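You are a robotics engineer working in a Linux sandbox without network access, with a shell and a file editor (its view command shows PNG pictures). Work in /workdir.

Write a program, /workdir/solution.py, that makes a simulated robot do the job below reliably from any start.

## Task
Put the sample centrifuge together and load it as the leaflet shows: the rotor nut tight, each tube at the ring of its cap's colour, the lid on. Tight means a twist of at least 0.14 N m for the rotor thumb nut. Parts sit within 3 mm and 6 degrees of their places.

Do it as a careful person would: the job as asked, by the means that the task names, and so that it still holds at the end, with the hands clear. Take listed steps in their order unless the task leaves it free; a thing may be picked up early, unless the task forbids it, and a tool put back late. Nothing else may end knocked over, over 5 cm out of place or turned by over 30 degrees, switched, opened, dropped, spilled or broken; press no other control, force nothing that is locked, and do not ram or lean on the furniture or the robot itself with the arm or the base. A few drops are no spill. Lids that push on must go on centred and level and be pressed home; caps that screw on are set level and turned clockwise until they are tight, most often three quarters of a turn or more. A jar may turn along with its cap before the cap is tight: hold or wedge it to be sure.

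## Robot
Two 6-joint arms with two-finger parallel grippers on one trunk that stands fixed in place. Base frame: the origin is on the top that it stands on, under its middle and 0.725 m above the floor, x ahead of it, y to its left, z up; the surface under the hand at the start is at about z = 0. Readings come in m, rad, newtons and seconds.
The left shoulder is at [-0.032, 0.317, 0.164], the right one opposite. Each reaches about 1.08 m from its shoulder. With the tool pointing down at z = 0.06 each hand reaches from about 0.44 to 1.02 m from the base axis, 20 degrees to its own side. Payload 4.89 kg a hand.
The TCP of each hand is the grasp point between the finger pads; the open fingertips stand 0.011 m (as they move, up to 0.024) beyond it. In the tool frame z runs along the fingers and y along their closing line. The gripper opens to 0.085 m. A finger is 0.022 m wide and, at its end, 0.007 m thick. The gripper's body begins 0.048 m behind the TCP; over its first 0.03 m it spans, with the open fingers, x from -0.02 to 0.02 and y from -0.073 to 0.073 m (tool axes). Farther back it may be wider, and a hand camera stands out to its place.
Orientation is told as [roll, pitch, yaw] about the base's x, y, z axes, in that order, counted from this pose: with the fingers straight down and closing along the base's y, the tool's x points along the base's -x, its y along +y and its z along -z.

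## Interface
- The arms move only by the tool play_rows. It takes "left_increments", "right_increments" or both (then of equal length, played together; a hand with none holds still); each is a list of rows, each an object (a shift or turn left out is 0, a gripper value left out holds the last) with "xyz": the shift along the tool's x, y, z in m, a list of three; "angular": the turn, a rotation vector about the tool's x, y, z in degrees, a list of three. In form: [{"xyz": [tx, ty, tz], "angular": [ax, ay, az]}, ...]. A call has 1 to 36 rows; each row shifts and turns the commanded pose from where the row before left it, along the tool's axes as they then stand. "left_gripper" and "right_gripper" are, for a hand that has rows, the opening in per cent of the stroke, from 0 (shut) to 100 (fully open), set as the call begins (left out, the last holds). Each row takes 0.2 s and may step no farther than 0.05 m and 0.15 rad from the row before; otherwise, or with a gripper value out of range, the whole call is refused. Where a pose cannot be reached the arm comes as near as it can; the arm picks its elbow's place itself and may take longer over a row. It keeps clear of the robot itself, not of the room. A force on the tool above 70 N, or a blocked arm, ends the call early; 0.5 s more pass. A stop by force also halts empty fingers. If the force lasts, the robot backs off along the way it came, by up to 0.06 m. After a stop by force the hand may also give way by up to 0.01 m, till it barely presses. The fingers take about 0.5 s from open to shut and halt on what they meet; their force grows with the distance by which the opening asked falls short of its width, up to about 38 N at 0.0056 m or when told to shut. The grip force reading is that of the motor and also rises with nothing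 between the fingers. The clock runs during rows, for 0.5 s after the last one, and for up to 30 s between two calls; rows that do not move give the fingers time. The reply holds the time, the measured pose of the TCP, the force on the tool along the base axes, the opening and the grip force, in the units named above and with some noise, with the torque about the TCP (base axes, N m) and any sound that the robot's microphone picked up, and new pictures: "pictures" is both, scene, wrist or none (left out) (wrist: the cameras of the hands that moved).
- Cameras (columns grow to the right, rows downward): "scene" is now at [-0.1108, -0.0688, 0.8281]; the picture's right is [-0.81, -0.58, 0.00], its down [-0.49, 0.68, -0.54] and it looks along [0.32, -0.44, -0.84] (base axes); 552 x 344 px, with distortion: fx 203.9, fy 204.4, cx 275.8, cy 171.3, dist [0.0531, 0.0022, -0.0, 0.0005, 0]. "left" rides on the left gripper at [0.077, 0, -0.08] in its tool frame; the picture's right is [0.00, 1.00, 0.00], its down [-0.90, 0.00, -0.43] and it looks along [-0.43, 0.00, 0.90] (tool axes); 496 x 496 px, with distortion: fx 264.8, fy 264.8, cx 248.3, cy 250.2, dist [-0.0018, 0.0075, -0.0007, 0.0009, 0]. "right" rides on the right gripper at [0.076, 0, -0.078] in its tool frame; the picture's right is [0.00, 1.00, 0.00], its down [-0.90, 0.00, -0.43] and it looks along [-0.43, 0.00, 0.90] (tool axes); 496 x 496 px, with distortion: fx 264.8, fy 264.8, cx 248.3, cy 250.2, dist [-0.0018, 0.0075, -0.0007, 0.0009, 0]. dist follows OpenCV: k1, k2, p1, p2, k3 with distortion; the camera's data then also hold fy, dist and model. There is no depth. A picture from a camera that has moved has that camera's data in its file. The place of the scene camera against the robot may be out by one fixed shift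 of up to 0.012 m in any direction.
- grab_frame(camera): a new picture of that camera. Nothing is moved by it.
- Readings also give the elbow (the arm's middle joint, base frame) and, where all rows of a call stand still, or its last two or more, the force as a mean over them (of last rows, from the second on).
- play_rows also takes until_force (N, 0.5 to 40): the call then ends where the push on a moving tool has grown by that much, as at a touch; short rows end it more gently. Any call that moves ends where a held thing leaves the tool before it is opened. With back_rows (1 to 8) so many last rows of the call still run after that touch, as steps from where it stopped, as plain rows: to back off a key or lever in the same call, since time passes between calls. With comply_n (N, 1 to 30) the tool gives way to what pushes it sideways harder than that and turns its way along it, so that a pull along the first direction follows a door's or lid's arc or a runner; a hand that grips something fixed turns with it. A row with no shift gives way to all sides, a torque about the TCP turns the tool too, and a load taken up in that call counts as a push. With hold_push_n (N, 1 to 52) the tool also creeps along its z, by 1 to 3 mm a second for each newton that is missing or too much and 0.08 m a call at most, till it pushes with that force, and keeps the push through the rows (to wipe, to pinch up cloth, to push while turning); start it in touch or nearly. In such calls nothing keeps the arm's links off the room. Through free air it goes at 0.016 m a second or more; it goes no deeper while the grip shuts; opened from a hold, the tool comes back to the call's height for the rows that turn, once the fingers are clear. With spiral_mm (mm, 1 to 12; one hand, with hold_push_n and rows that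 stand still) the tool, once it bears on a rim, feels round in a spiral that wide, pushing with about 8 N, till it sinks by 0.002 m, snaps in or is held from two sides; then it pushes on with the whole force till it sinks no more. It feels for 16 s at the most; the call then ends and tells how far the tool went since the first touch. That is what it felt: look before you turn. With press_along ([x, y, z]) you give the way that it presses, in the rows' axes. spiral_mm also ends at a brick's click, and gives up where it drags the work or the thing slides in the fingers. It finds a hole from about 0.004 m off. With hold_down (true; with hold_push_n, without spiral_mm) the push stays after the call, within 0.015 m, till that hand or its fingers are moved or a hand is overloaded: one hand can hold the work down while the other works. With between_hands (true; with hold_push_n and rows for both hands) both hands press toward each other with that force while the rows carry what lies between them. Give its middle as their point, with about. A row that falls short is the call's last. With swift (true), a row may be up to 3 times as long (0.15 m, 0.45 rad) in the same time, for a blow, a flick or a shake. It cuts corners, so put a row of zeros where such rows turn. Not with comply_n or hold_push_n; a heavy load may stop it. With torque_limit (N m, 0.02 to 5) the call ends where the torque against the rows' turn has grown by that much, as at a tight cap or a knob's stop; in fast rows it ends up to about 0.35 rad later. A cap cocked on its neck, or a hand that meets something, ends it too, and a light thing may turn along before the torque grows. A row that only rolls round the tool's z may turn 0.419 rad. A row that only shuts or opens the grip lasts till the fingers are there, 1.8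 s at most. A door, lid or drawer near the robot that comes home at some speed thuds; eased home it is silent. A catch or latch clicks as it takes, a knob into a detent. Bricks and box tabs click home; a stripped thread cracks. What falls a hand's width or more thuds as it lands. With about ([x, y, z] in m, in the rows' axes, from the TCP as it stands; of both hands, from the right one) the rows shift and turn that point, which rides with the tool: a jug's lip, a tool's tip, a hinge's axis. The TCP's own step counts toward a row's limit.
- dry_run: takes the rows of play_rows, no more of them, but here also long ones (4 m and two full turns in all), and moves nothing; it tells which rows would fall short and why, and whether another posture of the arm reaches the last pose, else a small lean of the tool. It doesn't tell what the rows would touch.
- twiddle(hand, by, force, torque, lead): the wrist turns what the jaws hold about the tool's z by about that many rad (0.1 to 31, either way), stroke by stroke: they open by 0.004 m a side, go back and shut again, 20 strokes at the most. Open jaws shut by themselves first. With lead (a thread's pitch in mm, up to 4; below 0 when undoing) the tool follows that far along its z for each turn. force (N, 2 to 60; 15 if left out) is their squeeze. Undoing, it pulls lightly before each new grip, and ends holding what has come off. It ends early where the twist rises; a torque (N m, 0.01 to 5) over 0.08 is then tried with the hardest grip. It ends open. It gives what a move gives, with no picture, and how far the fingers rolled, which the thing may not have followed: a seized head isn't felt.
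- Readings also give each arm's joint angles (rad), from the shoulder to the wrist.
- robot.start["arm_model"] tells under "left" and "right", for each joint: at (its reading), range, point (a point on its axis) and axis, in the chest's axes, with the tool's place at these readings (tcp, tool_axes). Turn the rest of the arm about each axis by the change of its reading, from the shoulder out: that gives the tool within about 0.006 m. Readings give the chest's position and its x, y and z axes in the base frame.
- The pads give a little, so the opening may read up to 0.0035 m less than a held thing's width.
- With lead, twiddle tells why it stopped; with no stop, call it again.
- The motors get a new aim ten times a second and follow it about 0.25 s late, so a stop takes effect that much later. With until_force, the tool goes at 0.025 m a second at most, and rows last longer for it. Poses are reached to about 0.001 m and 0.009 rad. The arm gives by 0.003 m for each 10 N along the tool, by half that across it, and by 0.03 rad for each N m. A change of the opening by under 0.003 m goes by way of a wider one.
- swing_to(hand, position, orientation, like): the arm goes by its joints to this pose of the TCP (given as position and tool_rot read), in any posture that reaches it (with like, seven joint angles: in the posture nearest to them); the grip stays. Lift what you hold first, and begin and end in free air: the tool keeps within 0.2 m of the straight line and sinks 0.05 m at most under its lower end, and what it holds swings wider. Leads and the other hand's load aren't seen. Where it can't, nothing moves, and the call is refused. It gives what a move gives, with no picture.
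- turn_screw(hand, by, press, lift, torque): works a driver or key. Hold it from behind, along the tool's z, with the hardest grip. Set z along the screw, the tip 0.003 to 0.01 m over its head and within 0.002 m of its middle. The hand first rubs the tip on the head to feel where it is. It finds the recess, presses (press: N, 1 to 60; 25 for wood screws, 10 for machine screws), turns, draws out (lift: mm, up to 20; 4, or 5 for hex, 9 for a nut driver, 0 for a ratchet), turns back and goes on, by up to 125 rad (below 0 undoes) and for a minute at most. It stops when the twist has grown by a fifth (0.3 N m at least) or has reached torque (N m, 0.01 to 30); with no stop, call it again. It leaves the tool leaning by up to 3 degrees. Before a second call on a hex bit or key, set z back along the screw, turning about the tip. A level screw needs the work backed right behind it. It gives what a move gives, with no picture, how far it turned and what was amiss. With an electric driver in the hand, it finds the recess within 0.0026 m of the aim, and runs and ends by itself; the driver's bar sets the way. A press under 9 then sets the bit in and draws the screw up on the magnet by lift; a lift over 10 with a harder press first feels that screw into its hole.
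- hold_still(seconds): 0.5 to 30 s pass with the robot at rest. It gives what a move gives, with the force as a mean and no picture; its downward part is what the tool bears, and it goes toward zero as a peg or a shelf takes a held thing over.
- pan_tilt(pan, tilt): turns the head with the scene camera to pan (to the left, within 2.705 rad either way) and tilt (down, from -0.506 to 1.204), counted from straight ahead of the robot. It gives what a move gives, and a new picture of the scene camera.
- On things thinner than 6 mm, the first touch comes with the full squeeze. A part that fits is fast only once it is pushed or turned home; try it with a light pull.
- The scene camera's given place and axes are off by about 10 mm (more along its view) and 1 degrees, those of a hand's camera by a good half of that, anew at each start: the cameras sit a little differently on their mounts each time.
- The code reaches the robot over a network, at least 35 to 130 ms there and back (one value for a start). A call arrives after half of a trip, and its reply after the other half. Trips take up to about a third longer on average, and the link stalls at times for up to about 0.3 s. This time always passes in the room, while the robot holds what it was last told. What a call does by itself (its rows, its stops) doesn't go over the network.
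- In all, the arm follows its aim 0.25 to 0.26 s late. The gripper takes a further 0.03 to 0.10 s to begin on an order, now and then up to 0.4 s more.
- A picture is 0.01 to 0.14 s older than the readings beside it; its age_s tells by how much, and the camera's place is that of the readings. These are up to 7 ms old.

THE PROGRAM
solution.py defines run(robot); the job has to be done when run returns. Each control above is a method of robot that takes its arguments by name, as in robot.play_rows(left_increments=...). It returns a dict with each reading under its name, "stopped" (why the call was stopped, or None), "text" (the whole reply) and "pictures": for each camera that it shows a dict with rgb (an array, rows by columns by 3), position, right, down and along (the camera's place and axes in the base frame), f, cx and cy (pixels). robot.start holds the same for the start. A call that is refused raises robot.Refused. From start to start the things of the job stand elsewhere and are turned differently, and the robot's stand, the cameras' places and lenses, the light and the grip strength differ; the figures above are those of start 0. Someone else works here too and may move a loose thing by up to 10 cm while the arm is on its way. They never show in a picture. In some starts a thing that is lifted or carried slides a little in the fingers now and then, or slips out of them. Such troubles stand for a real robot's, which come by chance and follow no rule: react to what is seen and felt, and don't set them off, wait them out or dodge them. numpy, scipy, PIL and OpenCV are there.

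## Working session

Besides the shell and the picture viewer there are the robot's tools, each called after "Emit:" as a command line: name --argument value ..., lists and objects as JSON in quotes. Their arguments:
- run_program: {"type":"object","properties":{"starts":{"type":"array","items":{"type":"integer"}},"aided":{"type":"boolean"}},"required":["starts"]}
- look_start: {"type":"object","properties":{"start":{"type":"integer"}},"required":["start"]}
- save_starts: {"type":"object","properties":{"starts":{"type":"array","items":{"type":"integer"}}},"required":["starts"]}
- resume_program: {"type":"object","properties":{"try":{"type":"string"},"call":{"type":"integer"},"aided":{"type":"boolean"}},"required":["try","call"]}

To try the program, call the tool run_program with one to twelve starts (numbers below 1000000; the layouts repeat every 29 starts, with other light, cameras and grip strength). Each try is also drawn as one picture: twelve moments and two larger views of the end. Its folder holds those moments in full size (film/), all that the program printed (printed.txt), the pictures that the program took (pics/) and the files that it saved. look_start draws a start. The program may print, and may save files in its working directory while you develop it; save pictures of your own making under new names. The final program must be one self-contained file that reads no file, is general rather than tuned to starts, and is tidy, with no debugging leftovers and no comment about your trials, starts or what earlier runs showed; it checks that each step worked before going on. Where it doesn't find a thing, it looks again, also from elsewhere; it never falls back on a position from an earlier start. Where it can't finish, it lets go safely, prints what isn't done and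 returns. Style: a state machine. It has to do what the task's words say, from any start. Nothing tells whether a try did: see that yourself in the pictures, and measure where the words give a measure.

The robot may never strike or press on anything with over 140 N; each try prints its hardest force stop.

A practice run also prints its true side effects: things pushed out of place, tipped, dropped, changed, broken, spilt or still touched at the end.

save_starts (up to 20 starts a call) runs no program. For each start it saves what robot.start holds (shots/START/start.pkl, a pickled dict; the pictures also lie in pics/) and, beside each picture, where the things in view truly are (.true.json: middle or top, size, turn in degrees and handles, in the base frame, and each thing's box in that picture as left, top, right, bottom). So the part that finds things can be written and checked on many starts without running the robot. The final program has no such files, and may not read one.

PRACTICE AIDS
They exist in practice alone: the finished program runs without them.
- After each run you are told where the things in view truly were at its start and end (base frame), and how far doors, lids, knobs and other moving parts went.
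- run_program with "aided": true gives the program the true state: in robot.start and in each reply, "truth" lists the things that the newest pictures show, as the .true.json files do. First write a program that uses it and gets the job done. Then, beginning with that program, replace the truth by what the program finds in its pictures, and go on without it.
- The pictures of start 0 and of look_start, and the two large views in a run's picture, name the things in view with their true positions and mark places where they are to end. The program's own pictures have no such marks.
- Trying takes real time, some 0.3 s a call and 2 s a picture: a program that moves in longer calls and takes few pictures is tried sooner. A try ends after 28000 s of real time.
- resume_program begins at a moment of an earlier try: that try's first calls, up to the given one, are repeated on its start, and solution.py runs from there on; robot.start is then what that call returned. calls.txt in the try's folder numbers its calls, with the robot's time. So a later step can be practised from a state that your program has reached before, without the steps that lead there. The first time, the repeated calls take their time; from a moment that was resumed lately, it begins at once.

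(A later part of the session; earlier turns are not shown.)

Emit:
run_program --starts '[58,59,62,63,69,70]' --aided false

```text
start 58: the program ran to its end; ended at 912 s after 302 calls; force stops 0; side effects: none; picture: runs/025_start58/film.png
truly, at the start (base frame, m): rotor middle [0.22, -0.323, 0.013], turned -83.0 degrees; clamp washer middle [0.101, -0.301, 0.005], turned 31.0 degrees; steel bucket middle [0.29, -0.809, 0.032], turned -92.0 degrees; red capped tube middle [0.405, -0.816, 0.056], turned -90.0 degrees; steel bucket middle [0.184, -0.562, 0.032], turned 45.0 degrees; blue capped tube middle [0.406, -0.693, 0.056], turned -90.0 degrees; steel bucket middle [0.479, -0.751, 0.032], turned -99.0 degrees; yellow capped tube middle [0.406, -0.734, 0.056], turned -90.0 degrees; steel bucket middle [0.089, -0.834, 0.032], turned -161.0 degrees; red capped tube middle [0.405, -0.898, 0.056], turned -90.0 degrees; steel bucket middle [0.195, -0.863, 0.032], turned 123.0 degrees; blue capped tube middle [0.405, -0.775, 0.056], turned -90.0 degrees; steel bucket middle [0.159, -0.647, 0.032], turned -174.0 degrees; yellow capped tube middle [0.405, -0.857, 0.056], turned -90.0 degrees; dome lid middle [0.498, -0.213, 0.05], turned 35.0 degrees; rotor thumb nut middle [0.235, -0.125, 0.008], turned -56.0 degrees
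truly, at the end (base frame, m): rotor middle [0.33, -0.54, 0.116], turned -87.0 degrees; clamp washer middle [0.33, -0.54, 0.134], turned 5.0 degrees; steel bucket middle [0.356, -0.579, 0.09], turned -74.0 degrees; red capped tube middle [0.284, -0.543, 0.112], turned -178.0 degrees; steel bucket middle [0.309, -0.581, 0.09], turned -44.0 degrees; blue capped tube middle [0.309, -0.581, 0.112], turned -177.0 degrees; steel bucket middle [0.351, -0.498, 0.09], turned -9.0 degrees; yellow capped tube middle [0.305, -0.502, 0.112], turned 103.0 degrees; steel bucket middle [0.284, -0.543, 0.09], turned 127.0 degrees; red capped tube middle [0.376, -0.537, 0.112], turned 3.0 degrees; steel bucket middle [0.376, -0.537, 0.09], turned -143.0 degrees; blue capped tube middle [0.35, -0.498, 0.112], turned 33.0 degrees; steel bucket middle [0.305, -0.501, 0.09], turned -110.0 degrees; yellow capped tube middle [0.356, -0.579, 0.112], turned -87.0 degrees; dome lid middle [0.33, -0.541, 0.145], turned -26.0 degrees; rotor thumb nut middle [0.33, -0.54, 0.146], turned -128.0 degrees
approach: the left arm would fall short
Done: the centrifuge is loaded and shut.
calls 302 time 911.7 pics 71 cpu 126

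start 59: the program ran to its end; ended at 937 s after 218 calls; force stops 0; side effects: spin bucket2 is still touched; picture: runs/025_start59/film.png
truly, at the start (base frame, m): rotor middle [0.16, -0.209, 0.013], turned 88.0 degrees; clamp washer middle [0.179, -0.346, 0.005], turned 96.0 degrees; steel bucket middle [0.359, -0.851, 0.032], turned 49.0 degrees; red capped tube middle [0.356, -0.705, 0.056], turned -105.0 degrees; blue capped tube middle [0.387, -0.586, 0.056], turned -105.0 degrees; steel bucket middle [0.165, -0.85, 0.032], turned 26.0 degrees; yellow capped tube middle [0.377, -0.625, 0.056], turned -105.0 degrees; steel bucket middle [0.466, -0.688, 0.032], turned -84.0 degrees; red capped tube middle [0.336, -0.784, 0.056], turned -105.0 degrees; steel bucket middle [0.485, -0.583, 0.032], turned 53.0 degrees; blue capped tube middle [0.367, -0.665, 0.056], turned -105.0 degrees; steel bucket middle [0.486, -0.801, 0.032], turned -141.0 degrees; yellow capped tube middle [0.346, -0.744, 0.056], turned -105.0 degrees; dome lid middle [0.438, -0.203, 0.05], turned -89.0 degrees; rotor thumb nut middle [0.284, -0.085, 0.008], turned -1.0 degrees; centrifuge base middle [0.33, -0.44, 0.077], turned -90.0 degrees
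truly, at the end (base frame, m): rotor middle [0.33, -0.44, 0.116], turned -89.0 degrees; clamp washer middle [0.331, -0.44, 0.134], turned 128.0 degrees; steel bucket middle [0.377, -0.44, 0.09], turned 124.0 degrees; red capped tube middle [0.356, -0.705, 0.056], turned -105.0 degrees; steel bucket middle [0.163, -0.85, 0.101], turned 26.0 degrees; red capped tube middle [0.336, -0.784, 0.056], turned -105.0 degrees; yellow capped tube middle [0.346, -0.744, 0.056], turned -105.0 degrees; dome lid middle [0.438, -0.203, 0.05], turned -89.0 degrees; rotor thumb nut middle [0.33, -0.44, 0.146], turned -91.0 degrees; bucket holder middle [0.265, -0.69, 0.016], turned -90.0 degrees; tube holder middle [0.361, -0.685, 0.021], turned -105.0 degrees; blue filter middle [0.265, 0.048, 0.009], turned -90.0 degrees; red filter middle [0.265, 0.104, 0.009], turned -90.0 degrees; purple filter middle [0.325, 0.048, 0.009], turned -90.0 degrees; white filter middle [0.325, 0.104, 0.009], turned -90.0 degrees; green filter middle [0.265, 0.16, 0.009], turned -90.0 degrees
approach: the right arm would fall short
approach: no way for the right arm
set_down: the bucket has slid too far to be put down here
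approach: no way for the right arm
set_down: no way was found to put the bucket down
set_down: no way was found to put the bucket down
set_down: no way was found to put the bucket down
set_down: no way was found to put the bucket down
set_down: no way was found to put the bucket down
set_down: no way was found to put the bucket down
set_down: no way was found to put the bucket down
finish: no way for the right arm
Not done: bucket 5, bucket 6, tube 1, tube 2, tube 3, tube 4, tube 5, tube 6, lid
calls 218 time 936.7 pics 53 cpu 816

start 62: the program ran to its end; ended at 1560 s after 235 calls; force stops 0; side effects: none; picture: runs/025_start62/film.png
truly, at the start (base frame, m): rotor middle [0.144, -0.268, 0.013], turned 3.0 degrees; clamp washer middle [0.267, -0.112, 0.005], turned -145.0 degrees; steel bucket middle [0.508, -0.854, 0.032], turned -57.0 degrees; red capped tube middle [0.376, -0.723, 0.056], turned -89.0 degrees; steel bucket middle [0.357, -0.894, 0.032], turned 67.0 degrees; blue capped tube middle [0.373, -0.6, 0.056], turned -89.0 degrees; steel bucket middle [0.314, -0.743, 0.032], turned 0.0 degrees; yellow capped tube middle [0.374, -0.641, 0.056], turned -89.0 degrees; steel bucket middle [0.161, -0.68, 0.032], turned 2.0 degrees; red capped tube middle [0.378, -0.805, 0.056], turned -89.0 degrees; steel bucket middle [0.297, -0.876, 0.032], turned 92.0 degrees; blue capped tube middle [0.375, -0.682, 0.056], turned -89.0 degrees; yellow capped tube middle [0.377, -0.764, 0.056], turned -89.0 degrees; dome lid middle [0.481, -0.166, 0.05], turned 104.0 degrees; rotor thumb nut middle [0.296, -0.03, 0.008], turned 173.0 degrees; rice jar middle [0.68, 0.04, 0.048], turned -104.0 degrees
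truly, at the end (base frame, m): rotor middle [0.33, -0.44, 0.116], turned -91.0 degrees; clamp washer middle [0.33, -0.439, 0.134], turned 152.0 degrees; steel bucket middle [0.308, -0.399, 0.09], turned 108.0 degrees; red capped tube middle [0.376, -0.723, 0.056], turned -89.0 degrees; steel bucket middle [0.376, -0.441, 0.09], turned 143.0 degrees; blue capped tube middle [0.373, -0.6, 0.056], turned -89.0 degrees; yellow capped tube middle [0.374, -0.641, 0.056], turned -89.0 degrees; red capped tube middle [0.378, -0.805, 0.056], turned -89.0 degrees; blue capped tube middle [0.375, -0.682, 0.056], turned -89.0 degrees; steel bucket middle [0.091, -0.763, 0.032], turned -106.0 degrees; yellow capped tube middle [0.377, -0.764, 0.056], turned -89.0 degrees; dome lid middle [0.481, -0.166, 0.05], turned 104.0 degrees; rotor thumb nut middle [0.33, -0.44, 0.146], turned 53.0 degrees; bucket holder middle [0.265, -0.69, 0.016], turned -90.0 degrees; teal filter middle [0.385, 0.104, 0.009], turned -90.0 degrees; tube holder middle [0.376, -0.702, 0.021], turned -89.0 degrees
approach: no way for the right arm
approach: no way for the right arm
approach: no way for the right arm
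approach: no way for the right arm
approach: no way for the right arm
approach: no way for the right arm
#174 slid bucket [-5.2 -0.1  2.8] -0.118 0.93
approach: no way for the right arm
approach: no way for the right arm
approach: no way for the right arm
approach: no way for the right arm
approach: no way for the right arm
approach: no way for the right arm
approach: no way for the right arm
approach: no way for the right arm
approach: no way for the right arm
approach: no way for the right arm
approach: no way for the right arm
approach: no way for the right arm
approach: no way for the right arm
approach: no way for the right arm
approach: no way for the right arm
approach: no way for the right arm
approach: no way for the right arm
approach: no way for the right arm
approach: no way for the right arm
approach: no way for the right arm
approach: no way for the right arm
approach: no way for the right arm
approach: no way for the right arm
approach: no way for the right arm
approach: no way for the right arm
approach: no way for the right arm
approach: no way for the right arm
approach: no way for the right arm
approach: no way for the right arm
approach: no way for the right arm
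approach: no way for the right arm
approach: no way for the right arm
approach: no way for the right arm
approach: no way for the right arm
Not done: bucket 6, tube 1, tube 2, tube 3, tube 4, tube 5, tube 6, lid
calls 235 time 1559.7 pics 53 cpu 1179

start 63: the program ran to its end; ended at 938 s after 299 calls; force stops 0; side effects: none; picture: runs/025_start63/film.png
truly, at the start (base frame, m): rotor middle [0.05, 0.146, 0.013], turned 7.0 degrees; clamp washer middle [0.234, 0.227, 0.005], turned 133.0 degrees; steel bucket middle [0.412, -0.025, 0.032], turned -56.0 degrees; red capped tube middle [0.315, -0.26, 0.056], turned -90.0 degrees; steel bucket middle [0.408, -0.309, 0.032], turned 78.0 degrees; blue capped tube middle [0.315, -0.137, 0.056], turned -90.0 degrees; steel bucket middle [0.108, -0.261, 0.032], turned -6.0 degrees; yellow capped tube middle [0.315, -0.178, 0.056], turned -90.0 degrees; steel bucket middle [0.127, -0.022, 0.032], turned -58.0 degrees; red capped tube middle [0.315, -0.342, 0.056], turned -90.0 degrees; steel bucket middle [0.138, -0.092, 0.032], turned 12.0 degrees; blue capped tube middle [0.315, -0.219, 0.056], turned -90.0 degrees; steel bucket middle [0.387, -0.233, 0.032], turned -71.0 degrees; yellow capped tube middle [0.315, -0.301, 0.056], turned -90.0 degrees; dome lid middle [0.442, 0.284, 0.05], turned -83.0 degrees; rotor thumb nut middle [0.205, 0.294, 0.008], turned -53.0 degrees
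truly, at the end (base frame, m): rotor middle [0.28, 0.01, 0.116], turned 86.0 degrees; clamp washer middle [0.28, 0.01, 0.134], turned 161.0 degrees; steel bucket middle [0.26, 0.052, 0.09], turned -135.0 degrees; red capped tube middle [0.234, 0.014, 0.112], turned 176.0 degrees; steel bucket middle [0.326, 0.007, 0.09], turned 69.0 degrees; blue capped tube middle [0.306, 0.049, 0.112], turned -3.0 degrees; steel bucket middle [0.3, -0.031, 0.09], turned 13.0 degrees; yellow capped tube middle [0.3, -0.031, 0.112], turned -63.0 degrees; steel bucket middle [0.254, -0.028, 0.09], turned 45.0 degrees; red capped tube middle [0.325, 0.007, 0.112], turned -4.0 degrees; steel bucket middle [0.306, 0.049, 0.09], turned 172.0 degrees; blue capped tube middle [0.254, -0.027, 0.112], turned -154.0 degrees; steel bucket middle [0.234, 0.014, 0.09], turned 95.0 degrees; yellow capped tube middle [0.26, 0.051, 0.112], turned 26.0 degrees; dome lid middle [0.28, 0.009, 0.145], turned -128.0 degrees; rotor thumb nut middle [0.28, 0.01, 0.146], turned -51.0 degrees
Done: the centrifuge is loaded and shut.
calls 299 time 937.9 pics 71 cpu 149

start 69: the program ran to its end; ended at 981 s after 311 calls; force stops 0; side effects: none; picture: runs/025_start69/film.png
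truly, at the start (base frame, m): rotor middle [0.304, -0.129, 0.013], turned 178.0 degrees; clamp washer middle [0.147, -0.059, 0.005], turned -64.0 degrees; steel bucket middle [0.472, -0.403, 0.032], turned 140.0 degrees; steel bucket middle [0.158, -0.661, 0.032], turned -100.0 degrees; steel bucket middle [0.189, -0.306, 0.032], turned 80.0 degrees; steel bucket middle [0.304, -0.757, 0.032], turned 148.0 degrees; red capped tube middle [0.332, -0.679, 0.056], turned -91.0 degrees; steel bucket middle [0.181, -0.54, 0.032], turned -105.0 degrees; steel bucket middle [0.091, -0.653, 0.032], turned -170.0 degrees; yellow capped tube middle [0.333, -0.638, 0.056], turned -91.0 degrees; dome lid middle [0.513, -0.113, 0.05], turned -163.0 degrees; rotor thumb nut middle [0.224, 0.021, 0.008], turned 4.0 degrees; centrifuge leaflet middle [0.611, -0.464, 0.133], turned -91.0 degrees; tube holder middle [0.334, -0.576, 0.021], turned -91.0 degrees; purple filter middle [0.325, 0.148, 0.009], turned -90.0 degrees; blue filter middle [0.265, 0.148, 0.009], turned -90.0 degrees
truly, at the end (base frame, m): rotor middle [0.33, -0.34, 0.116], turned -90.0 degrees; clamp washer middle [0.33, -0.34, 0.134], turned -123.0 degrees; steel bucket middle [0.353, -0.381, 0.09], turned 48.0 degrees; red capped tube middle [0.376, -0.34, 0.112], turned -1.0 degrees; steel bucket middle [0.377, -0.34, 0.09], turned 34.0 degrees; blue capped tube middle [0.354, -0.301, 0.112], turned -105.0 degrees; steel bucket middle [0.307, -0.381, 0.09], turned 34.0 degrees; yellow capped tube middle [0.353, -0.381, 0.112], turned -46.0 degrees; steel bucket middle [0.284, -0.341, 0.09], turned 60.0 degrees; red capped tube middle [0.284, -0.34, 0.112], turned 179.0 degrees; steel bucket middle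 [0.354, -0.3, 0.09], turned -14.0 degrees; blue capped tube middle [0.307, -0.38, 0.112], turned -166.0 degrees; steel bucket middle [0.307, -0.3, 0.09], turned 24.0 degrees; yellow capped tube middle [0.307, -0.301, 0.112], turned 89.0 degrees; dome lid middle [0.331, -0.34, 0.145], turned 167.0 degrees; rotor thumb nut middle [0.33, -0.34, 0.146], turned -101.0 degrees
grip: the rotor was not between the fingers
#65 moved rotor [-75.  18.   0.]
approach: the right arm would fall short
Done: the centrifuge is loaded and shut.
calls 311 time 981.2 pics 76 cpu 140

start 70: the program ran to its end; ended at 1383 s after 331 calls; force stops 0; side effects: spin bucket1 is still touched; picture: runs/025_start70/film.png
truly, at the start (base frame, m): rotor middle [0.288, 0.159, 0.013], turned -69.0 degrees; clamp washer middle [0.244, 0.354, 0.005], turned -50.0 degrees; steel bucket middle [0.484, 0.077, 0.032], turned -130.0 degrees; red capped tube middle [0.368, -0.329, 0.056], turned -89.0 degrees; steel bucket middle [0.457, -0.262, 0.032], turned 63.0 degrees; blue capped tube middle [0.365, -0.206, 0.056], turned -89.0 degrees; steel bucket middle [0.463, -0.095, 0.032], turned -167.0 degrees; yellow capped tube middle [0.366, -0.247, 0.056], turned -89.0 degrees; steel bucket middle [0.334, -0.493, 0.032], turned 57.0 degrees; red capped tube middle [0.37, -0.411, 0.056], turned -89.0 degrees; steel bucket middle [0.487, -0.189, 0.032], turned 57.0 degrees; blue capped tube middle [0.367, -0.288, 0.056], turned -89.0 degrees; steel bucket middle [0.503, -0.414, 0.032], turned 159.0 degrees; yellow capped tube middle [0.369, -0.37, 0.056], turned -89.0 degrees; dome lid middle [0.508, 0.215, 0.05], turned -88.0 degrees; rotor thumb nut middle [0.068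, 0.258, 0.008], turned 140.0 degrees
truly, at the end (base frame, m): rotor middle [0.33, -0.04, 0.116], turned -93.0 degrees; clamp washer middle [0.33, -0.041, 0.134], turned -47.0 degrees; steel bucket middle [0.283, -0.038, 0.09], turned -13.0 degrees; red capped tube middle [0.368, -0.329, 0.056], turned -89.0 degrees; steel bucket middle [0.149, -0.2, 0.077], turned 88.0 degrees; blue capped tube middle [0.365, -0.206, 0.056], turned -89.0 degrees; steel bucket middle [0.377, -0.043, 0.09], turned 2.0 degrees; yellow capped tube middle [0.366, -0.247, 0.056], turned -89.0 degrees; steel bucket middle [0.352, -0.082, 0.09], turned 45.0 degrees; red capped tube middle [0.37, -0.411, 0.056], turned -89.0 degrees; steel bucket middle [0.5, -0.206, 0.012], turned -13.0 degrees; blue capped tube middle [0.367, -0.288, 0.056], turned -89.0 degrees; steel bucket middle [0.309, 0.002, 0.09], turned -62.0 degrees; yellow capped tube middle [0.369, -0.37, 0.056], turned -89.0 degrees; dome lid middle [0.508, 0.215, 0.05], turned -88.0 degrees; rotor thumb nut middle [0.33, -0.04, 0.146], turned 29.0 degrees
approach: the left arm did not arrive: out of reach
carry: the left arm did not arrive: out of reach
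carry: the left arm did not arrive: out of reach
carry: the left arm did not arrive: out of reach
#132 stopped in row 6 (right hand): the held thing left the tool; the commanded pose is now the measured one
grip: the bucket did not come up
grip: the fingers met something on their way to the bucket
grip: the fingers met something on their way to the bucket
grip: the fingers met something on their way to the bucket
, line 553, in best_fit
    fits.append(fit([view], kind, place.changed(change, kind.hold), slack, reaches=(3, 2, 1.5)))
                ~~~^^^^^^^^^^^^^^^^^^^^^^^^^^^^^^^^^^^^^^^^^^^^^^^^^^^^^^^^^^^^^^^^^^^^^^^^^^^^
  File "solution.py", line 2238, in fit1
    r = last['r'] = fit0(vs, kind, place, *a, **k); return r
                    ~~~~^^^^^^^^^^^^^^^^^^^^^^^^^^
  File "solution.py", line 592, in fit
    pixels, normals, found = nearest_edges(view, camera, guess.at(points), tangents @ guess.axes.T, reach)
                             ~~~~~~~~~~~~~^^^^^^^^^^^^^^^^^^^^^^^^^^^^^^^^^^^^^^^^^^^^^^^^^^^^^^^^^^^^^^^^
  File "solution.py", line 525, in nearest_edges
    colours = cv2.remap(view.tones, across[..., 0], across[..., 1], cv2.INTER_LINEAR)
cv2.error: OpenCV(4.12.0) /io/opencv/modules/imgproc/src/imgwarp.cpp:1703: error: (-215:Assertion failed) !_map1.empty() in function 'remap'


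calls 331 time 1383.4 pics 97 cpu 447
```

```bash
cd /workdir/runs; grep -v '^    #' 025_start59/log.txt | sed -n '/bucket 1/,$p' | cut -c1-170 | head -70; grep 'dry' 025_start59/log.txt | cut -c1-300
```

```text
CHOOSE [bucket 1] #109 t=490 cpu=90
  plan 4.13 right [ 0.465  -0.6873]  -0.79 0.17 True
APPROACH [bucket 1] #109 t=490 cpu=96
  spot ([0.4656, -0.6883, 0.0], [0.6, -1.0, 0.0], np.float64(0.84))
GRIP [bucket 1] #111 t=500 cpu=97
CARRY [bucket 1] #114 t=508 cpu=97
  in_hand bucket d [-0.  -0.  -0.4] turn [-0.008 -0.    -0.001] match 0.69
FIT [bucket 1] #116 t=512 cpu=98
CHECK [bucket 1] #121 t=526 cpu=98
  home True bucket d [-0.4 -0.4  0. ] z 0.058 match 0.91 shown 1.00
CHOOSE [bucket 2] #122 t=527 cpu=98
  plan 1.26 right [ 0.3589 -0.8508]  -1.31 0.0 True
APPROACH [bucket 2] #122 t=527 cpu=99
  spot ([0.3592, -0.8506, 0.0], [0.3, 0.2, 0.0], np.float64(0.8))
GRIP [bucket 2] #124 t=533 cpu=100
CARRY [bucket 2] #127 t=541 cpu=100
  in_hand bucket d [-0.9 -0.   0.5] turn [0.004 0.001 0.   ] match 0.90
FIT [bucket 2] #129 t=546 cpu=100
CHECK [bucket 2] #135 t=559 cpu=100
  home True bucket d [-0.1 -0.1  0. ] z 0.058 match 0.91 shown 1.00
CHOOSE [bucket 3] #136 t=560 cpu=100
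  plan 1.47 right [ 0.4843 -0.5823]  -0.79 0.0 True
APPROACH [bucket 3] #136 t=560 cpu=101
  spot ([0.4851, -0.5827, 0.0], [0.7, -0.4, 0.0], np.float64(0.83))
GRIP [bucket 3] #138 t=564 cpu=102
CARRY [bucket 3] #141 t=572 cpu=102
  in_hand bucket d [-0.5  0.1  0.5] turn [-0.022 -0.002 -0.   ] match 0.89
FIT [bucket 3] #143 t=580 cpu=103
CHECK [bucket 3] #148 t=592 cpu=103
  home True bucket d [0.7 0.4 0. ] z 0.058 match 0.95 shown 1.00
CHOOSE [bucket 4] #149 t=593 cpu=103
  plan 1.25 right [ 0.4857 -0.8011]  -0.79 0.0 True
APPROACH [bucket 4] #149 t=593 cpu=103
  spot ([0.4864, -0.801, 0.0], [0.7, 0.1, 0.0], np.float64(0.85))
GRIP [bucket 4] #151 t=600 cpu=104
CARRY [bucket 4] #154 t=608 cpu=104
  in_hand bucket d [-0.8 -0.2  0.1] turn [ 0.014  0.004 -0.   ] match 0.70
FIT [bucket 4] #156 t=612 cpu=105
CHECK [bucket 4] #163 t=627 cpu=105
  home True bucket d [-0.4  1.   0. ] z 0.058 match 0.82 shown 1.00
CHOOSE [bucket 5] #164 t=629 cpu=105
  plan 9.32 right [ 0.165  -0.8508]  -3.14 0.44 False
APPROACH [bucket 5] #164 t=629 cpu=107
  TROUBLE no way for the right arm
RECOVER [bucket 5] #164 t=629 cpu=157
CHOOSE [bucket 5] #165 t=660 cpu=157
  plan 9.68 right [ 0.1427 -0.5332]  -0.26 0.52 False
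APPROACH [bucket 5] #165 t=660 cpu=158
  spot ([0.1431, -0.5332, 0.0], [0.4, -0.1, 0.0], np.float64(0.82))
GRIP [bucket 5] #167 t=665 cpu=159
SET_DOWN [bucket 5] #170 t=673 cpu=159
  in_hand bucket d [-0.   0.1 -0.3] turn [ 0.    -0.002  0.   ] match 0.86
CHOOSE [bucket 5] #176 t=713 cpu=363
  plan 10.34 right [ 0.165  -0.8508]  0.0 0.44 False
APPROACH [bucket 5] #176 t=713 cpu=367
  spot ([0.1653, -0.8507, 0.0], [0.2, 0.1, 0.0], np.float64(0.64))
GRIP [bucket 5] #178 t=720 cpu=367
SET_DOWN [bucket 5] #181 t=728 cpu=367
  in_hand bucket d [ 1.6  0.1 -1.1] turn [ 0.    -0.007  0.   ] match 0.71
CHOOSE [bucket 5] #187 t=768 cpu=466
  plan 11.3 right [ 0.1447 -0.5344]  2.88 -0.44 False
APPROACH [bucket 5] #187 t=768 cpu=470
  spot ([0.1441, -0.5347, 0.0], [-0.6, -0.2, 0.0], np.float64(0.9))
GRIP [bucket 5] #189 t=779 cpu=471
SET_DOWN [bucket 5] #192 t=787 cpu=471
  in_hand bucket d [-0.4  0.   0.6] turn [ 0.011 -0.01  -0.005] match 0.80
  TROUBLE the bucket has slid too far to be put down here
RECOVER [bucket 5] #194 t=790 cpu=472
SET_DOWN [bucket 5] #195 t=792 cpu=472
  in_hand bucket d [ 0.4 -0.  -0.4] turn [ 0.004  0.008 -0.002] match 0.89
    #52 dry right hand would fall short: row 33, 34 (row 33: the arm would meet the robot's body; short by 0.056 m and 0.0 rad; another posture of the arm reaches the last pose)
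```

View /workdir/runs/025_start59/film.png

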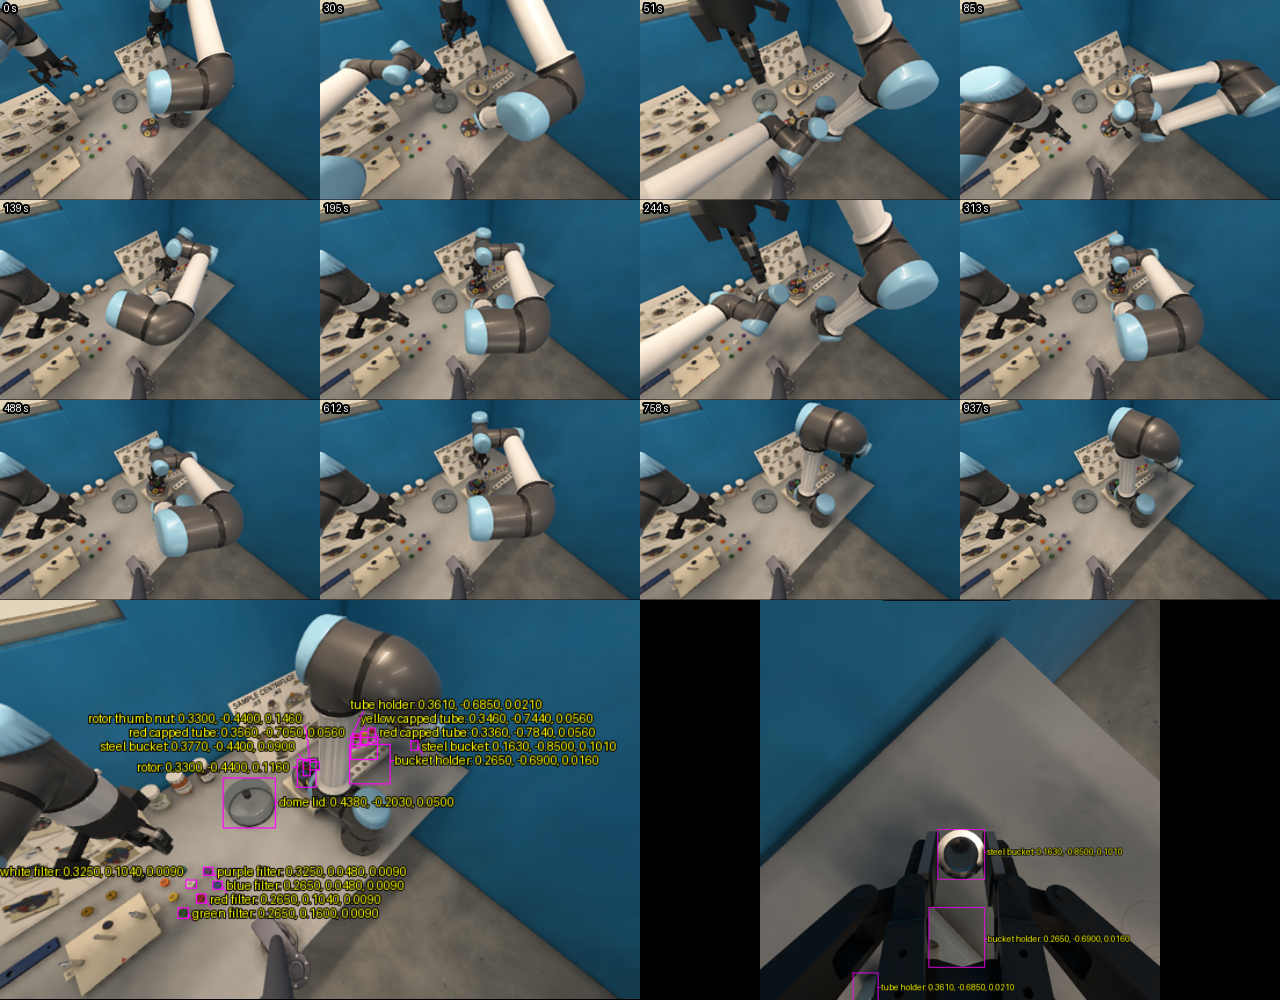

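```bash
cd /workdir/runs; for r in 010_start1 011_start1 012_start4 012_start9 012_start23; do echo == $r; ls $r | tr '\n' ' '; head -c 1500 $r/printed.txt; done
```

```text
== 010_start1
pics == 011_start1
calls.txt film film.png printed.txt solution.py stopped in row 7 (right hand): the arm was blocked (upper arm on something outside); the commanded pose is now the measured one [-1.456, -0.037, 0.0, 1.578, 1.541, 1.564, -0.272] [0.2496, -0.8776, 0.3593] [0.007, -0.004, -1.183] [0.0665, -0.403, 0.59]
== 012_start4
calls.txt film film.png pics printed.txt solution.py 0.3 0.3 stopped in row 16 (right hand): the arm was blocked (upper arm on something outside); the commanded pose is now the measured one housing 6.2 lean -0.55
0.27 0.55 stopped in row 15 (right hand): the arm was blocked (upper arm on something outside); the commanded pose is now the measured one housing 6.4 lean -0.424
== 012_start9
calls.txt film film.png pics printed.txt solution.py 0.3 0.3 None housing -33.7 lean -0.545
0.27 0.55 None housing -33.8 lean -0.408
== 012_start23
calls.txt film film.png pics printed.txt solution.py 0.3 0.3 None housing -33.9 lean -0.546
0.27 0.55 None housing -33.4 lean -0.405head: cannot open '010_start1/printed.txt' for reading: No such file or directory
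```

```bash
cd /workdir/runs; grep -n 'TROUBLE\|reach\|dry' 025_start70/log.txt | cut -c1-420; grep -v '^    #' 025_start70/log.txt | sed -n '/#13[0-9] /,$p' | grep -v 'home True\|^FIT\|^CHECK\|^RECOVER' | cut -c1-150 | head -90
```

```text
84:    #78 l 24  p[-0.143   0.065   0.3651] r[ 0.002  0.004 -2.079] w0.0846 F[-0.1, 0.4, 0.5] e[7.  8.7 5.1] left hand out of reach, approached as far as the arm can: row 24 (row 24: the arm would meet the robot's body; short by 0.013 m and 0.017 rad)
85:  TROUBLE the left arm did not arrive: out of reach
97:    #84 l 4  p[-0.1426  0.065   0.3663] r[ 0.     0.002 -2.077] w0.0846 F[0.2, 0.7, 0.4] e[   7.4    8.7 -133.7] left hand out of reach, approached as far as the arm can: row 1 (row 1: the arm would meet the robot's body; short by 0.033 m and 0.0 rad)
98:  TROUBLE the left arm did not arrive: out of reach
102:    #86 l 4  p[-0.1426  0.065   0.3663] r[ 0.     0.002 -2.077] w0.0846 F[0.4, -0.3, 0.1] e[   7.4    8.7 -133.7] left hand out of reach, approached as far as the arm can: row 1 (row 1: the arm would meet the robot's body; short by 0.033 m and 0.0 rad)
103:  TROUBLE the left arm did not arrive: out of reach
107:    #88 l 4  p[-0.1426  0.065   0.3663] r[ 0.     0.002 -2.077] w0.0846 F[-0.4, -0.4, -0.6] e[   7.4    8.7 -133.7] left hand out of reach, approached as far as the arm can: row 1 (row 1: the arm would meet the robot's body; short by 0.033 m and 0.0 rad)
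108:  TROUBLE the left arm did not arrive: out of reach
170:  TROUBLE the bucket did not come up
369:  TROUBLE the fingers met something on their way to the bucket
381:  TROUBLE the fingers met something on their way to the bucket
393:  TROUBLE the fingers met something on their way to the bucket
409:  TROUBLE OpenCV(4.12.0) /io/opencv/modules/imgproc/src/imgwarp.cpp:1703: error: (-215:Assertion failed) !_map1.empty() in function 'remap'
SEARCH [bucket 1] #134 t=530 cpu=86
  cands [(0.4835, 0.0772, np.False_, 2.33), (0.4626, -0.0954, np.False_, 1.37), (0.4576, -0.2623, np.False_, 1.25), (0.5022, -0.414, np.False_, 1.04),
CHOOSE [bucket 1] #146 t=592 cpu=129
  plan 1.44 right [ 0.4576 -0.2623]  0.0 0.0 True
APPROACH [bucket 1] #146 t=592 cpu=133
  spot None
SEARCH [bucket 1] #148 t=606 cpu=133
  cands [(0.4835, 0.0772, np.False_, 2.33), (0.4626, -0.0954, np.False_, 1.37), (0.5022, -0.414, np.False_, 1.04), (0.3336, -0.493, np.False_, 0.88), 
CHOOSE [bucket 1] #162 t=669 cpu=176
  plan 1.6 right [0.4835 0.0772]  1.05 0.0 True
APPROACH [bucket 1] #162 t=669 cpu=179
  spot ([0.4842, 0.0771, 0.0], [0.8, -0.1, 0.0], np.float64(0.85))
GRIP [bucket 1] #165 t=689 cpu=181
CARRY [bucket 1] #168 t=697 cpu=181
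  in_hand bucket d [0.  0.  0.1] turn [-0.005 -0.005 -0.   ] match 0.99
CHOOSE [bucket 2] #178 t=718 cpu=181
  plan 1.75 left [ 0.4626 -0.0954]  -3.14 0.0 True
APPROACH [bucket 2] #178 t=718 cpu=183
  spot ([0.4626, -0.0953, 0.0], [0.0, 0.1, 0.0], np.float64(0.84))
GRIP [bucket 2] #181 t=730 cpu=184
CARRY [bucket 2] #184 t=737 cpu=184
  in_hand bucket d [-0.1 -0.   0.3] turn [-0.    -0.005 -0.   ] match 0.91
CHOOSE [bucket 3] #194 t=760 cpu=185
  plan 2.18 right [ 0.5022 -0.414 ]  -0.26 0.0 True
APPROACH [bucket 3] #194 t=760 cpu=186
  spot ([0.5025, -0.4144, 0.0], [0.4, -0.3, 0.0], np.float64(0.91))
GRIP [bucket 3] #196 t=764 cpu=186
CARRY [bucket 3] #199 t=772 cpu=186
  in_hand bucket d [-0.4  0.1  0.3] turn [-0.011 -0.004  0.   ] match 0.90
CHOOSE [bucket 4] #210 t=797 cpu=189
  plan 2.62 right [ 0.3336 -0.493 ]  -0.79 0.0 True
APPROACH [bucket 4] #210 t=797 cpu=189
  spot ([0.3334, -0.4926, 0.0], [-0.2, 0.4, 0.0], np.float64(0.93))
GRIP [bucket 4] #212 t=805 cpu=192
CARRY [bucket 4] #215 t=813 cpu=192
  in_hand bucket d [-0.3 -0.  -0. ] turn [ 0.003  0.002 -0.   ] match 0.87
CHOOSE [bucket 5] #225 t=834 cpu=193
INSPECT [bucket 5] #225 t=834 cpu=193
  cands [(0.5706, -0.0531, np.False_, 0.05)]
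CHOOSE [bucket 5] #230 t=852 cpu=195
INSPECT [bucket 5] #230 t=852 cpu=195
  cands []
CHOOSE [bucket 5] #234 t=867 cpu=197
SEARCH [bucket 5] #234 t=867 cpu=197
  cands [(0.3906, 0.6761, np.False_, 0.22)]
CHOOSE [bucket 5] #259 t=1020 cpu=285
INSPECT [bucket 5] #259 t=1020 cpu=285
  cands []
CHOOSE [bucket 5] #264 t=1049 cpu=286
SEARCH [bucket 5] #264 t=1049 cpu=286
  cands [(0.4609, 0.5868, np.False_, 0.36)]
CHOOSE [bucket 5] #287 t=1191 cpu=368
INSPECT [bucket 5] #287 t=1191 cpu=368
  cands []
CHOOSE [bucket 5] #291 t=1208 cpu=368
SEARCH [bucket 5] #291 t=1208 cpu=368
  cands [(0.5084, -0.2917, -1.38, np.float64(1.06))]
CHOOSE [bucket 5] #304 t=1276 cpu=416
  plan 39.92 right [ 0.5084 -0.2917]  1.77 0.68 False
APPROACH [bucket 5] #304 t=1276 cpu=421
  spot ([0.5016, -0.2608, 0.0108], [-0.7, 0.1, 0.0], np.float64(0.73))
GRIP [bucket 5] #307 t=1297 cpu=425
  TROUBLE the fingers met something on their way to the bucket
CHOOSE [bucket 5] #310 t=1307 cpu=426
  plan 39.62 left [ 0.5078 -0.2916]  1.77 0.52 False
APPROACH [bucket 5] #310 t=1307 cpu=426
  spot ([0.5019, -0.261, 0.0108], [0.2, -0.2, 0.0], np.float64(0.76))
GRIP [bucket 5] #313 t=1318 cpu=431
  TROUBLE the fingers met something on their way to the bucket
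CHOOSE [bucket 5] #316 t=1329 cpu=431
  plan 40.62 right [ 0.508  -0.2919]  -1.38 0.26 False
APPROACH [bucket 5] #316 t=1329 cpu=431
  spot ([0.5019, -0.2608, 0.0108], [0.0, 0.2, 0.0], np.float64(0.69))
GRIP [bucket 5] #319 t=1341 cpu=438
  TROUBLE the fingers met something on their way to the bucket
CHOOSE [bucket 5] #322 t=1353 cpu=438
  plan 41.6 left [ 0.5079 -0.2917]  -1.38 -0.44 False
APPROACH [bucket 5] #322 t=1353 cpu=439
  spot ([0.5013, -0.2601, 0.0108], [-0.6, 0.7, 0.0], np.float64(0.74))
GRIP [bucket 5] #325 t=1361 cpu=442
SET_DOWN [bucket 5] #328 t=1372 cpu=442
  TROUBLE OpenCV(4.12.0) /io/opencv/modules/imgproc/src/imgwarp.cpp:1703: error: (-215:Assertion failed) !_map1.empty() in function 'remap'

END 331 1383.4
```

```bash
cd /workdir/runs; sed -n '76,112p;160,175p' 025_start70/log.txt | cut -c1-260; grep -h 'wall' 025_start70/log.txt | tail -1 | cut -c1-900; cat ../dev/show.py; ls 025_start70/pics | wc -l
```

```text
    #75 l 3 {'left_gripper': 51.17647058823528} p[ 0.3303 -0.0417  0.1548] r[ 0.     0.344 -0.784] w0.044 F[-0.1, -0.7, 0.2] e[ 0.   0.  -0.1] 
    #76 l 5  p[ 0.3309 -0.0398  0.2296] r[ 0.     0.342 -0.784] w0.044 F[-0.2, -0.7, -0.2] e[ 0.6  1.9 -0.2] 
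CHECK [washer] #76 t=242 cpu=67
    #77 l 2 {'left_gripper': 99.99999999999999} p[ 0.3303 -0.0402  0.2295] r[ 0.     0.344 -0.784] w0.0846 F[-0.5, 0.0, 0.3] e[ 0.   1.5 -0.3] 
  home True washer d [-0.4 -0.4  0. ] z 0.129 match 0.73 shown 1.00
CHOOSE [nut] #77 t=243 cpu=67
  plan 0.13 right [0.0681 0.2581]  1.31 0.0 True
APPROACH [nut] #77 t=243 cpu=69
    #78 l 24  p[-0.143   0.065   0.3651] r[ 0.002  0.004 -2.079] w0.0846 F[-0.1, 0.4, 0.5] e[7.  8.7 5.1] left hand out of reach, approached as far as the arm can: row 24 (row 24: the arm would meet the robot's body; short by 0.013 m and 0.017 rad)
  TROUBLE the left arm did not arrive: out of reach
RECOVER [nut] #78 t=252 cpu=71
CHOOSE [nut] #78 t=252 cpu=71
  plan 1.2 right [0.0681 0.2581]  2.09 0.0 True
APPROACH [nut] #78 t=252 cpu=72
    #80 r 35 {'right_gripper': 61.17647058823529} p[0.0686 0.2536 0.0928] r[0.    0.003 2.098] w0.0522 F[-1.0, -0.6, -0.4] e[ 0.5 -4.5 -3.7] 
  spot ([0.068, 0.2579, 0.0], [-0.1, -0.2, 0.0], np.float64(1.0))
GRIP [nut] #80 t=261 cpu=74
    #81 r 16 {'until_force': 5} p[0.0697 0.2592 0.0221] r[0.    0.005 2.098] w0.0522 F[-0.5, 0.3, 0.4] e[ 2.1 -2.3 -4.4] 
    #82 r 4 {'right_gripper': 0.0} p[0.0695 0.2602 0.0235] r[0.    0.003 2.1  ] w0.032 F[0.2, -1.8, 3.7] e[ 1.9 -1.3 -3. ] 
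    #83 r 6  p[0.0693 0.2556 0.0914] r[0.002 0.003 2.1  ] w0.032 F[-0.7, 0.5, -0.4] e[ 1.3 -2.3 -5.1] 
CARRY [nut] #83 t=270 cpu=74
    #84 l 4  p[-0.1426  0.065   0.3663] r[ 0.     0.002 -2.077] w0.0846 F[0.2, 0.7, 0.4] e[   7.4    8.7 -133.7] left hand out of reach, approached as far as the arm can: row 1 (row 1: the arm would meet the robot's body; short by 0.033 m and 0.0 rad)
  TROUBLE the left arm did not arrive: out of reach
RECOVER [nut] #84 t=272 cpu=74
    #85 r 10  p[0.0697 0.2533 0.2137] r[0.002 0.003 2.1  ] w0.0311 F[-0.4, -0.2, -0.1] e[ 0.5 -2.4 -3.4] 
CARRY [nut] #85 t=274 cpu=74
    #86 l 4  p[-0.1426  0.065   0.3663] r[ 0.     0.002 -2.077] w0.0846 F[0.4, -0.3, 0.1] e[   7.4    8.7 -133.7] left hand out of reach, approached as far as the arm can: row 1 (row 1: the arm would meet the robot's body; short by 0.033 m and 0.0 rad)
  TROUBLE the left arm did not arrive: out of reach
RECOVER [nut] #86 t=276 cpu=75
    #87 r 2  p[0.0707 0.2511 0.2134] r[0.002 0.003 2.1  ] w0.0311 F[0.0, -0.6, -0.5] e[ 1.  -2.2 -3.7] 
CARRY [nut] #87 t=277 cpu=75
    #88 l 4  p[-0.1426  0.065   0.3663] r[ 0.     0.002 -2.077] w0.0846 F[-0.4, -0.4, -0.6] e[   7.4    8.7 -133.7] left hand out of reach, approached as far as the arm can: row 1 (row 1: the arm would meet the robot's body; short by 0.033 m and 0.0 rad)
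  TROUBLE the left arm did not arrive: out of reach
RECOVER [nut] #88 t=278 cpu=76
    #89 r 2  p[0.072  0.2494 0.2134] r[0.002 0.003 2.1  ] w0.0311 F[-0.1, -0.1, -0.6] e[ 1.3 -1.7 -3.7] 
CARRY [nut] #89 t=279 cpu=76
SET_DOWN [nut] #89 t=279 cpu=76
CHOOSE [bucket 1] #126 t=506 cpu=80
  plan 1.44 right [ 0.4861 -0.189 ]  0.26 0.0 True
APPROACH [bucket 1] #126 t=506 cpu=84
    #127 l 18  p[0.2698 0.055  0.3593] r[ 0.003 -0.002 -1.043] w0.085 F[-0.2, 0.2, 0.0] e[-0.2 -1.3 -0.7] 
    #129 r 10 {'right_gripper': 56.47058823529411} p[ 0.4883 -0.1927  0.1431] r[-0.002 -0.002  0.271] w0.048 F[-0.9, 0.0, -0.6] e[ 2.2 -3.7  0.6] 
  spot ([0.4865, -0.189, 0.0], [0.5, -0.0, 0.0], np.float64(0.89))
GRIP [bucket 1] #129 t=518 cpu=86
    #130 r 16 {'until_force': 5} p[ 0.4859 -0.1874  0.0715] r[-0.002 -0.002  0.262] w0.048 F[-0.5, 0.2, -0.1] e[ 1.2 -1.3 -1. ] 
    #131 r 4 {'right_gripper': 0.0} p[ 0.4859 -0.1874  0.0716] r[ 0.    -0.002  0.262] w0.0274 F[-0.5, 1.0, 0.3] e[ 1.2 -1.3 -0.9] 
    #132 r 6  p[ 0.488  -0.1912  0.1412] r[-0.002 -0.002  0.262] w0.0001 F[0.0, -0.6, 0.9] e[ 1.5 -2.2 -1.3] stopped in row 6 (right hand): the held thing left the tool; the commanded pose is now the measured one
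  TROUBLE the bucket did not come up
RECOVER [bucket 1] #132 t=526 cpu=86
    #133 r 3 {'right_gripper': 56.47058823529411} p[ 0.488  -0.1912  0.1411] r[-0.002 -0.002  0.262] w0.0486 F[0.1, 0.5, -0.8] e[ 0.   0.  -0.1] 
    #134 r 6  p[ 0.4875 -0.1914  0.2141] r[-0.002 -0.002  0.262] w0.0486 F[-0.8, -0.5, -0.8] e[-0.5 -0.2  0.6] 
SEARCH [bucket 1] #134 t=530 cpu=86
    #136 r 26 {'right_gripper': 99.99999999999999} p[ 0.4196 -0.2005  0.29  ] r[-0.003  0.255  3.138] w0.0853 F[-0.8, -0.4, 0.0] e[-0.4 -0.5  0. ] 
  wall -0.5848847235396764 base [ 0.3301 -0.0399 -0.0005] 1.548921751984736 [('rotor', '', 0.289, 0.159, 5.13), ('washer', '', 0.244, 0.355, 4.05), ('nut', '', 0.068, 0.258, 3.53), ('bucket', '', 0.483, 0.077, 2.33), ('bucket', '', 0.463, -0.095, 1.37), ('bucket', '', 0.458, -0.262, 1.25), ('bucket', '', 0.486, -0.189, 1.06), ('bucket', '', 0.502, -0.414, 1.04), ('bucket', '', 0.334, -0.493, 0.88), ('tube', 'blue', 0.364, -0.206, 2.01), ('tube', 'yellow', 0.365, -0.247, 1.35), ('tube', 'yellow', 0.368, -0.369, 1.34), ('tube', 'red', 0.367, -0.329, 1.33), ('tube', 'red', 0.369, -0.411, 1.32), ('tube', 'blue', 0.366, -0.288, 1.29), ('lid', '', 0.506, 0.215, 0.7)]
from load import *
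run=sys.argv[1]; ns=[int(a) for a in sys.argv[3:]]; cols=int(sys.argv[2])
vs={v.m['n']:v for v in tried(run)}
ims=[]
for n in ns:
    im=bgr(vs[n]).copy(); cv2.putText(im,f"{n} {vs[n].m['state']} {vs[n].m['step']}",(5,20),0,0.6,(0,255,255),2); ims.append(im)
while len(ims)%cols: ims.append(np.zeros_like(ims[0]))
cv2.imwrite('/workdir/m.png',np.vstack([np.hstack(ims[i:i+cols]) for i in range(0,len(ims),cols)]))
198
```

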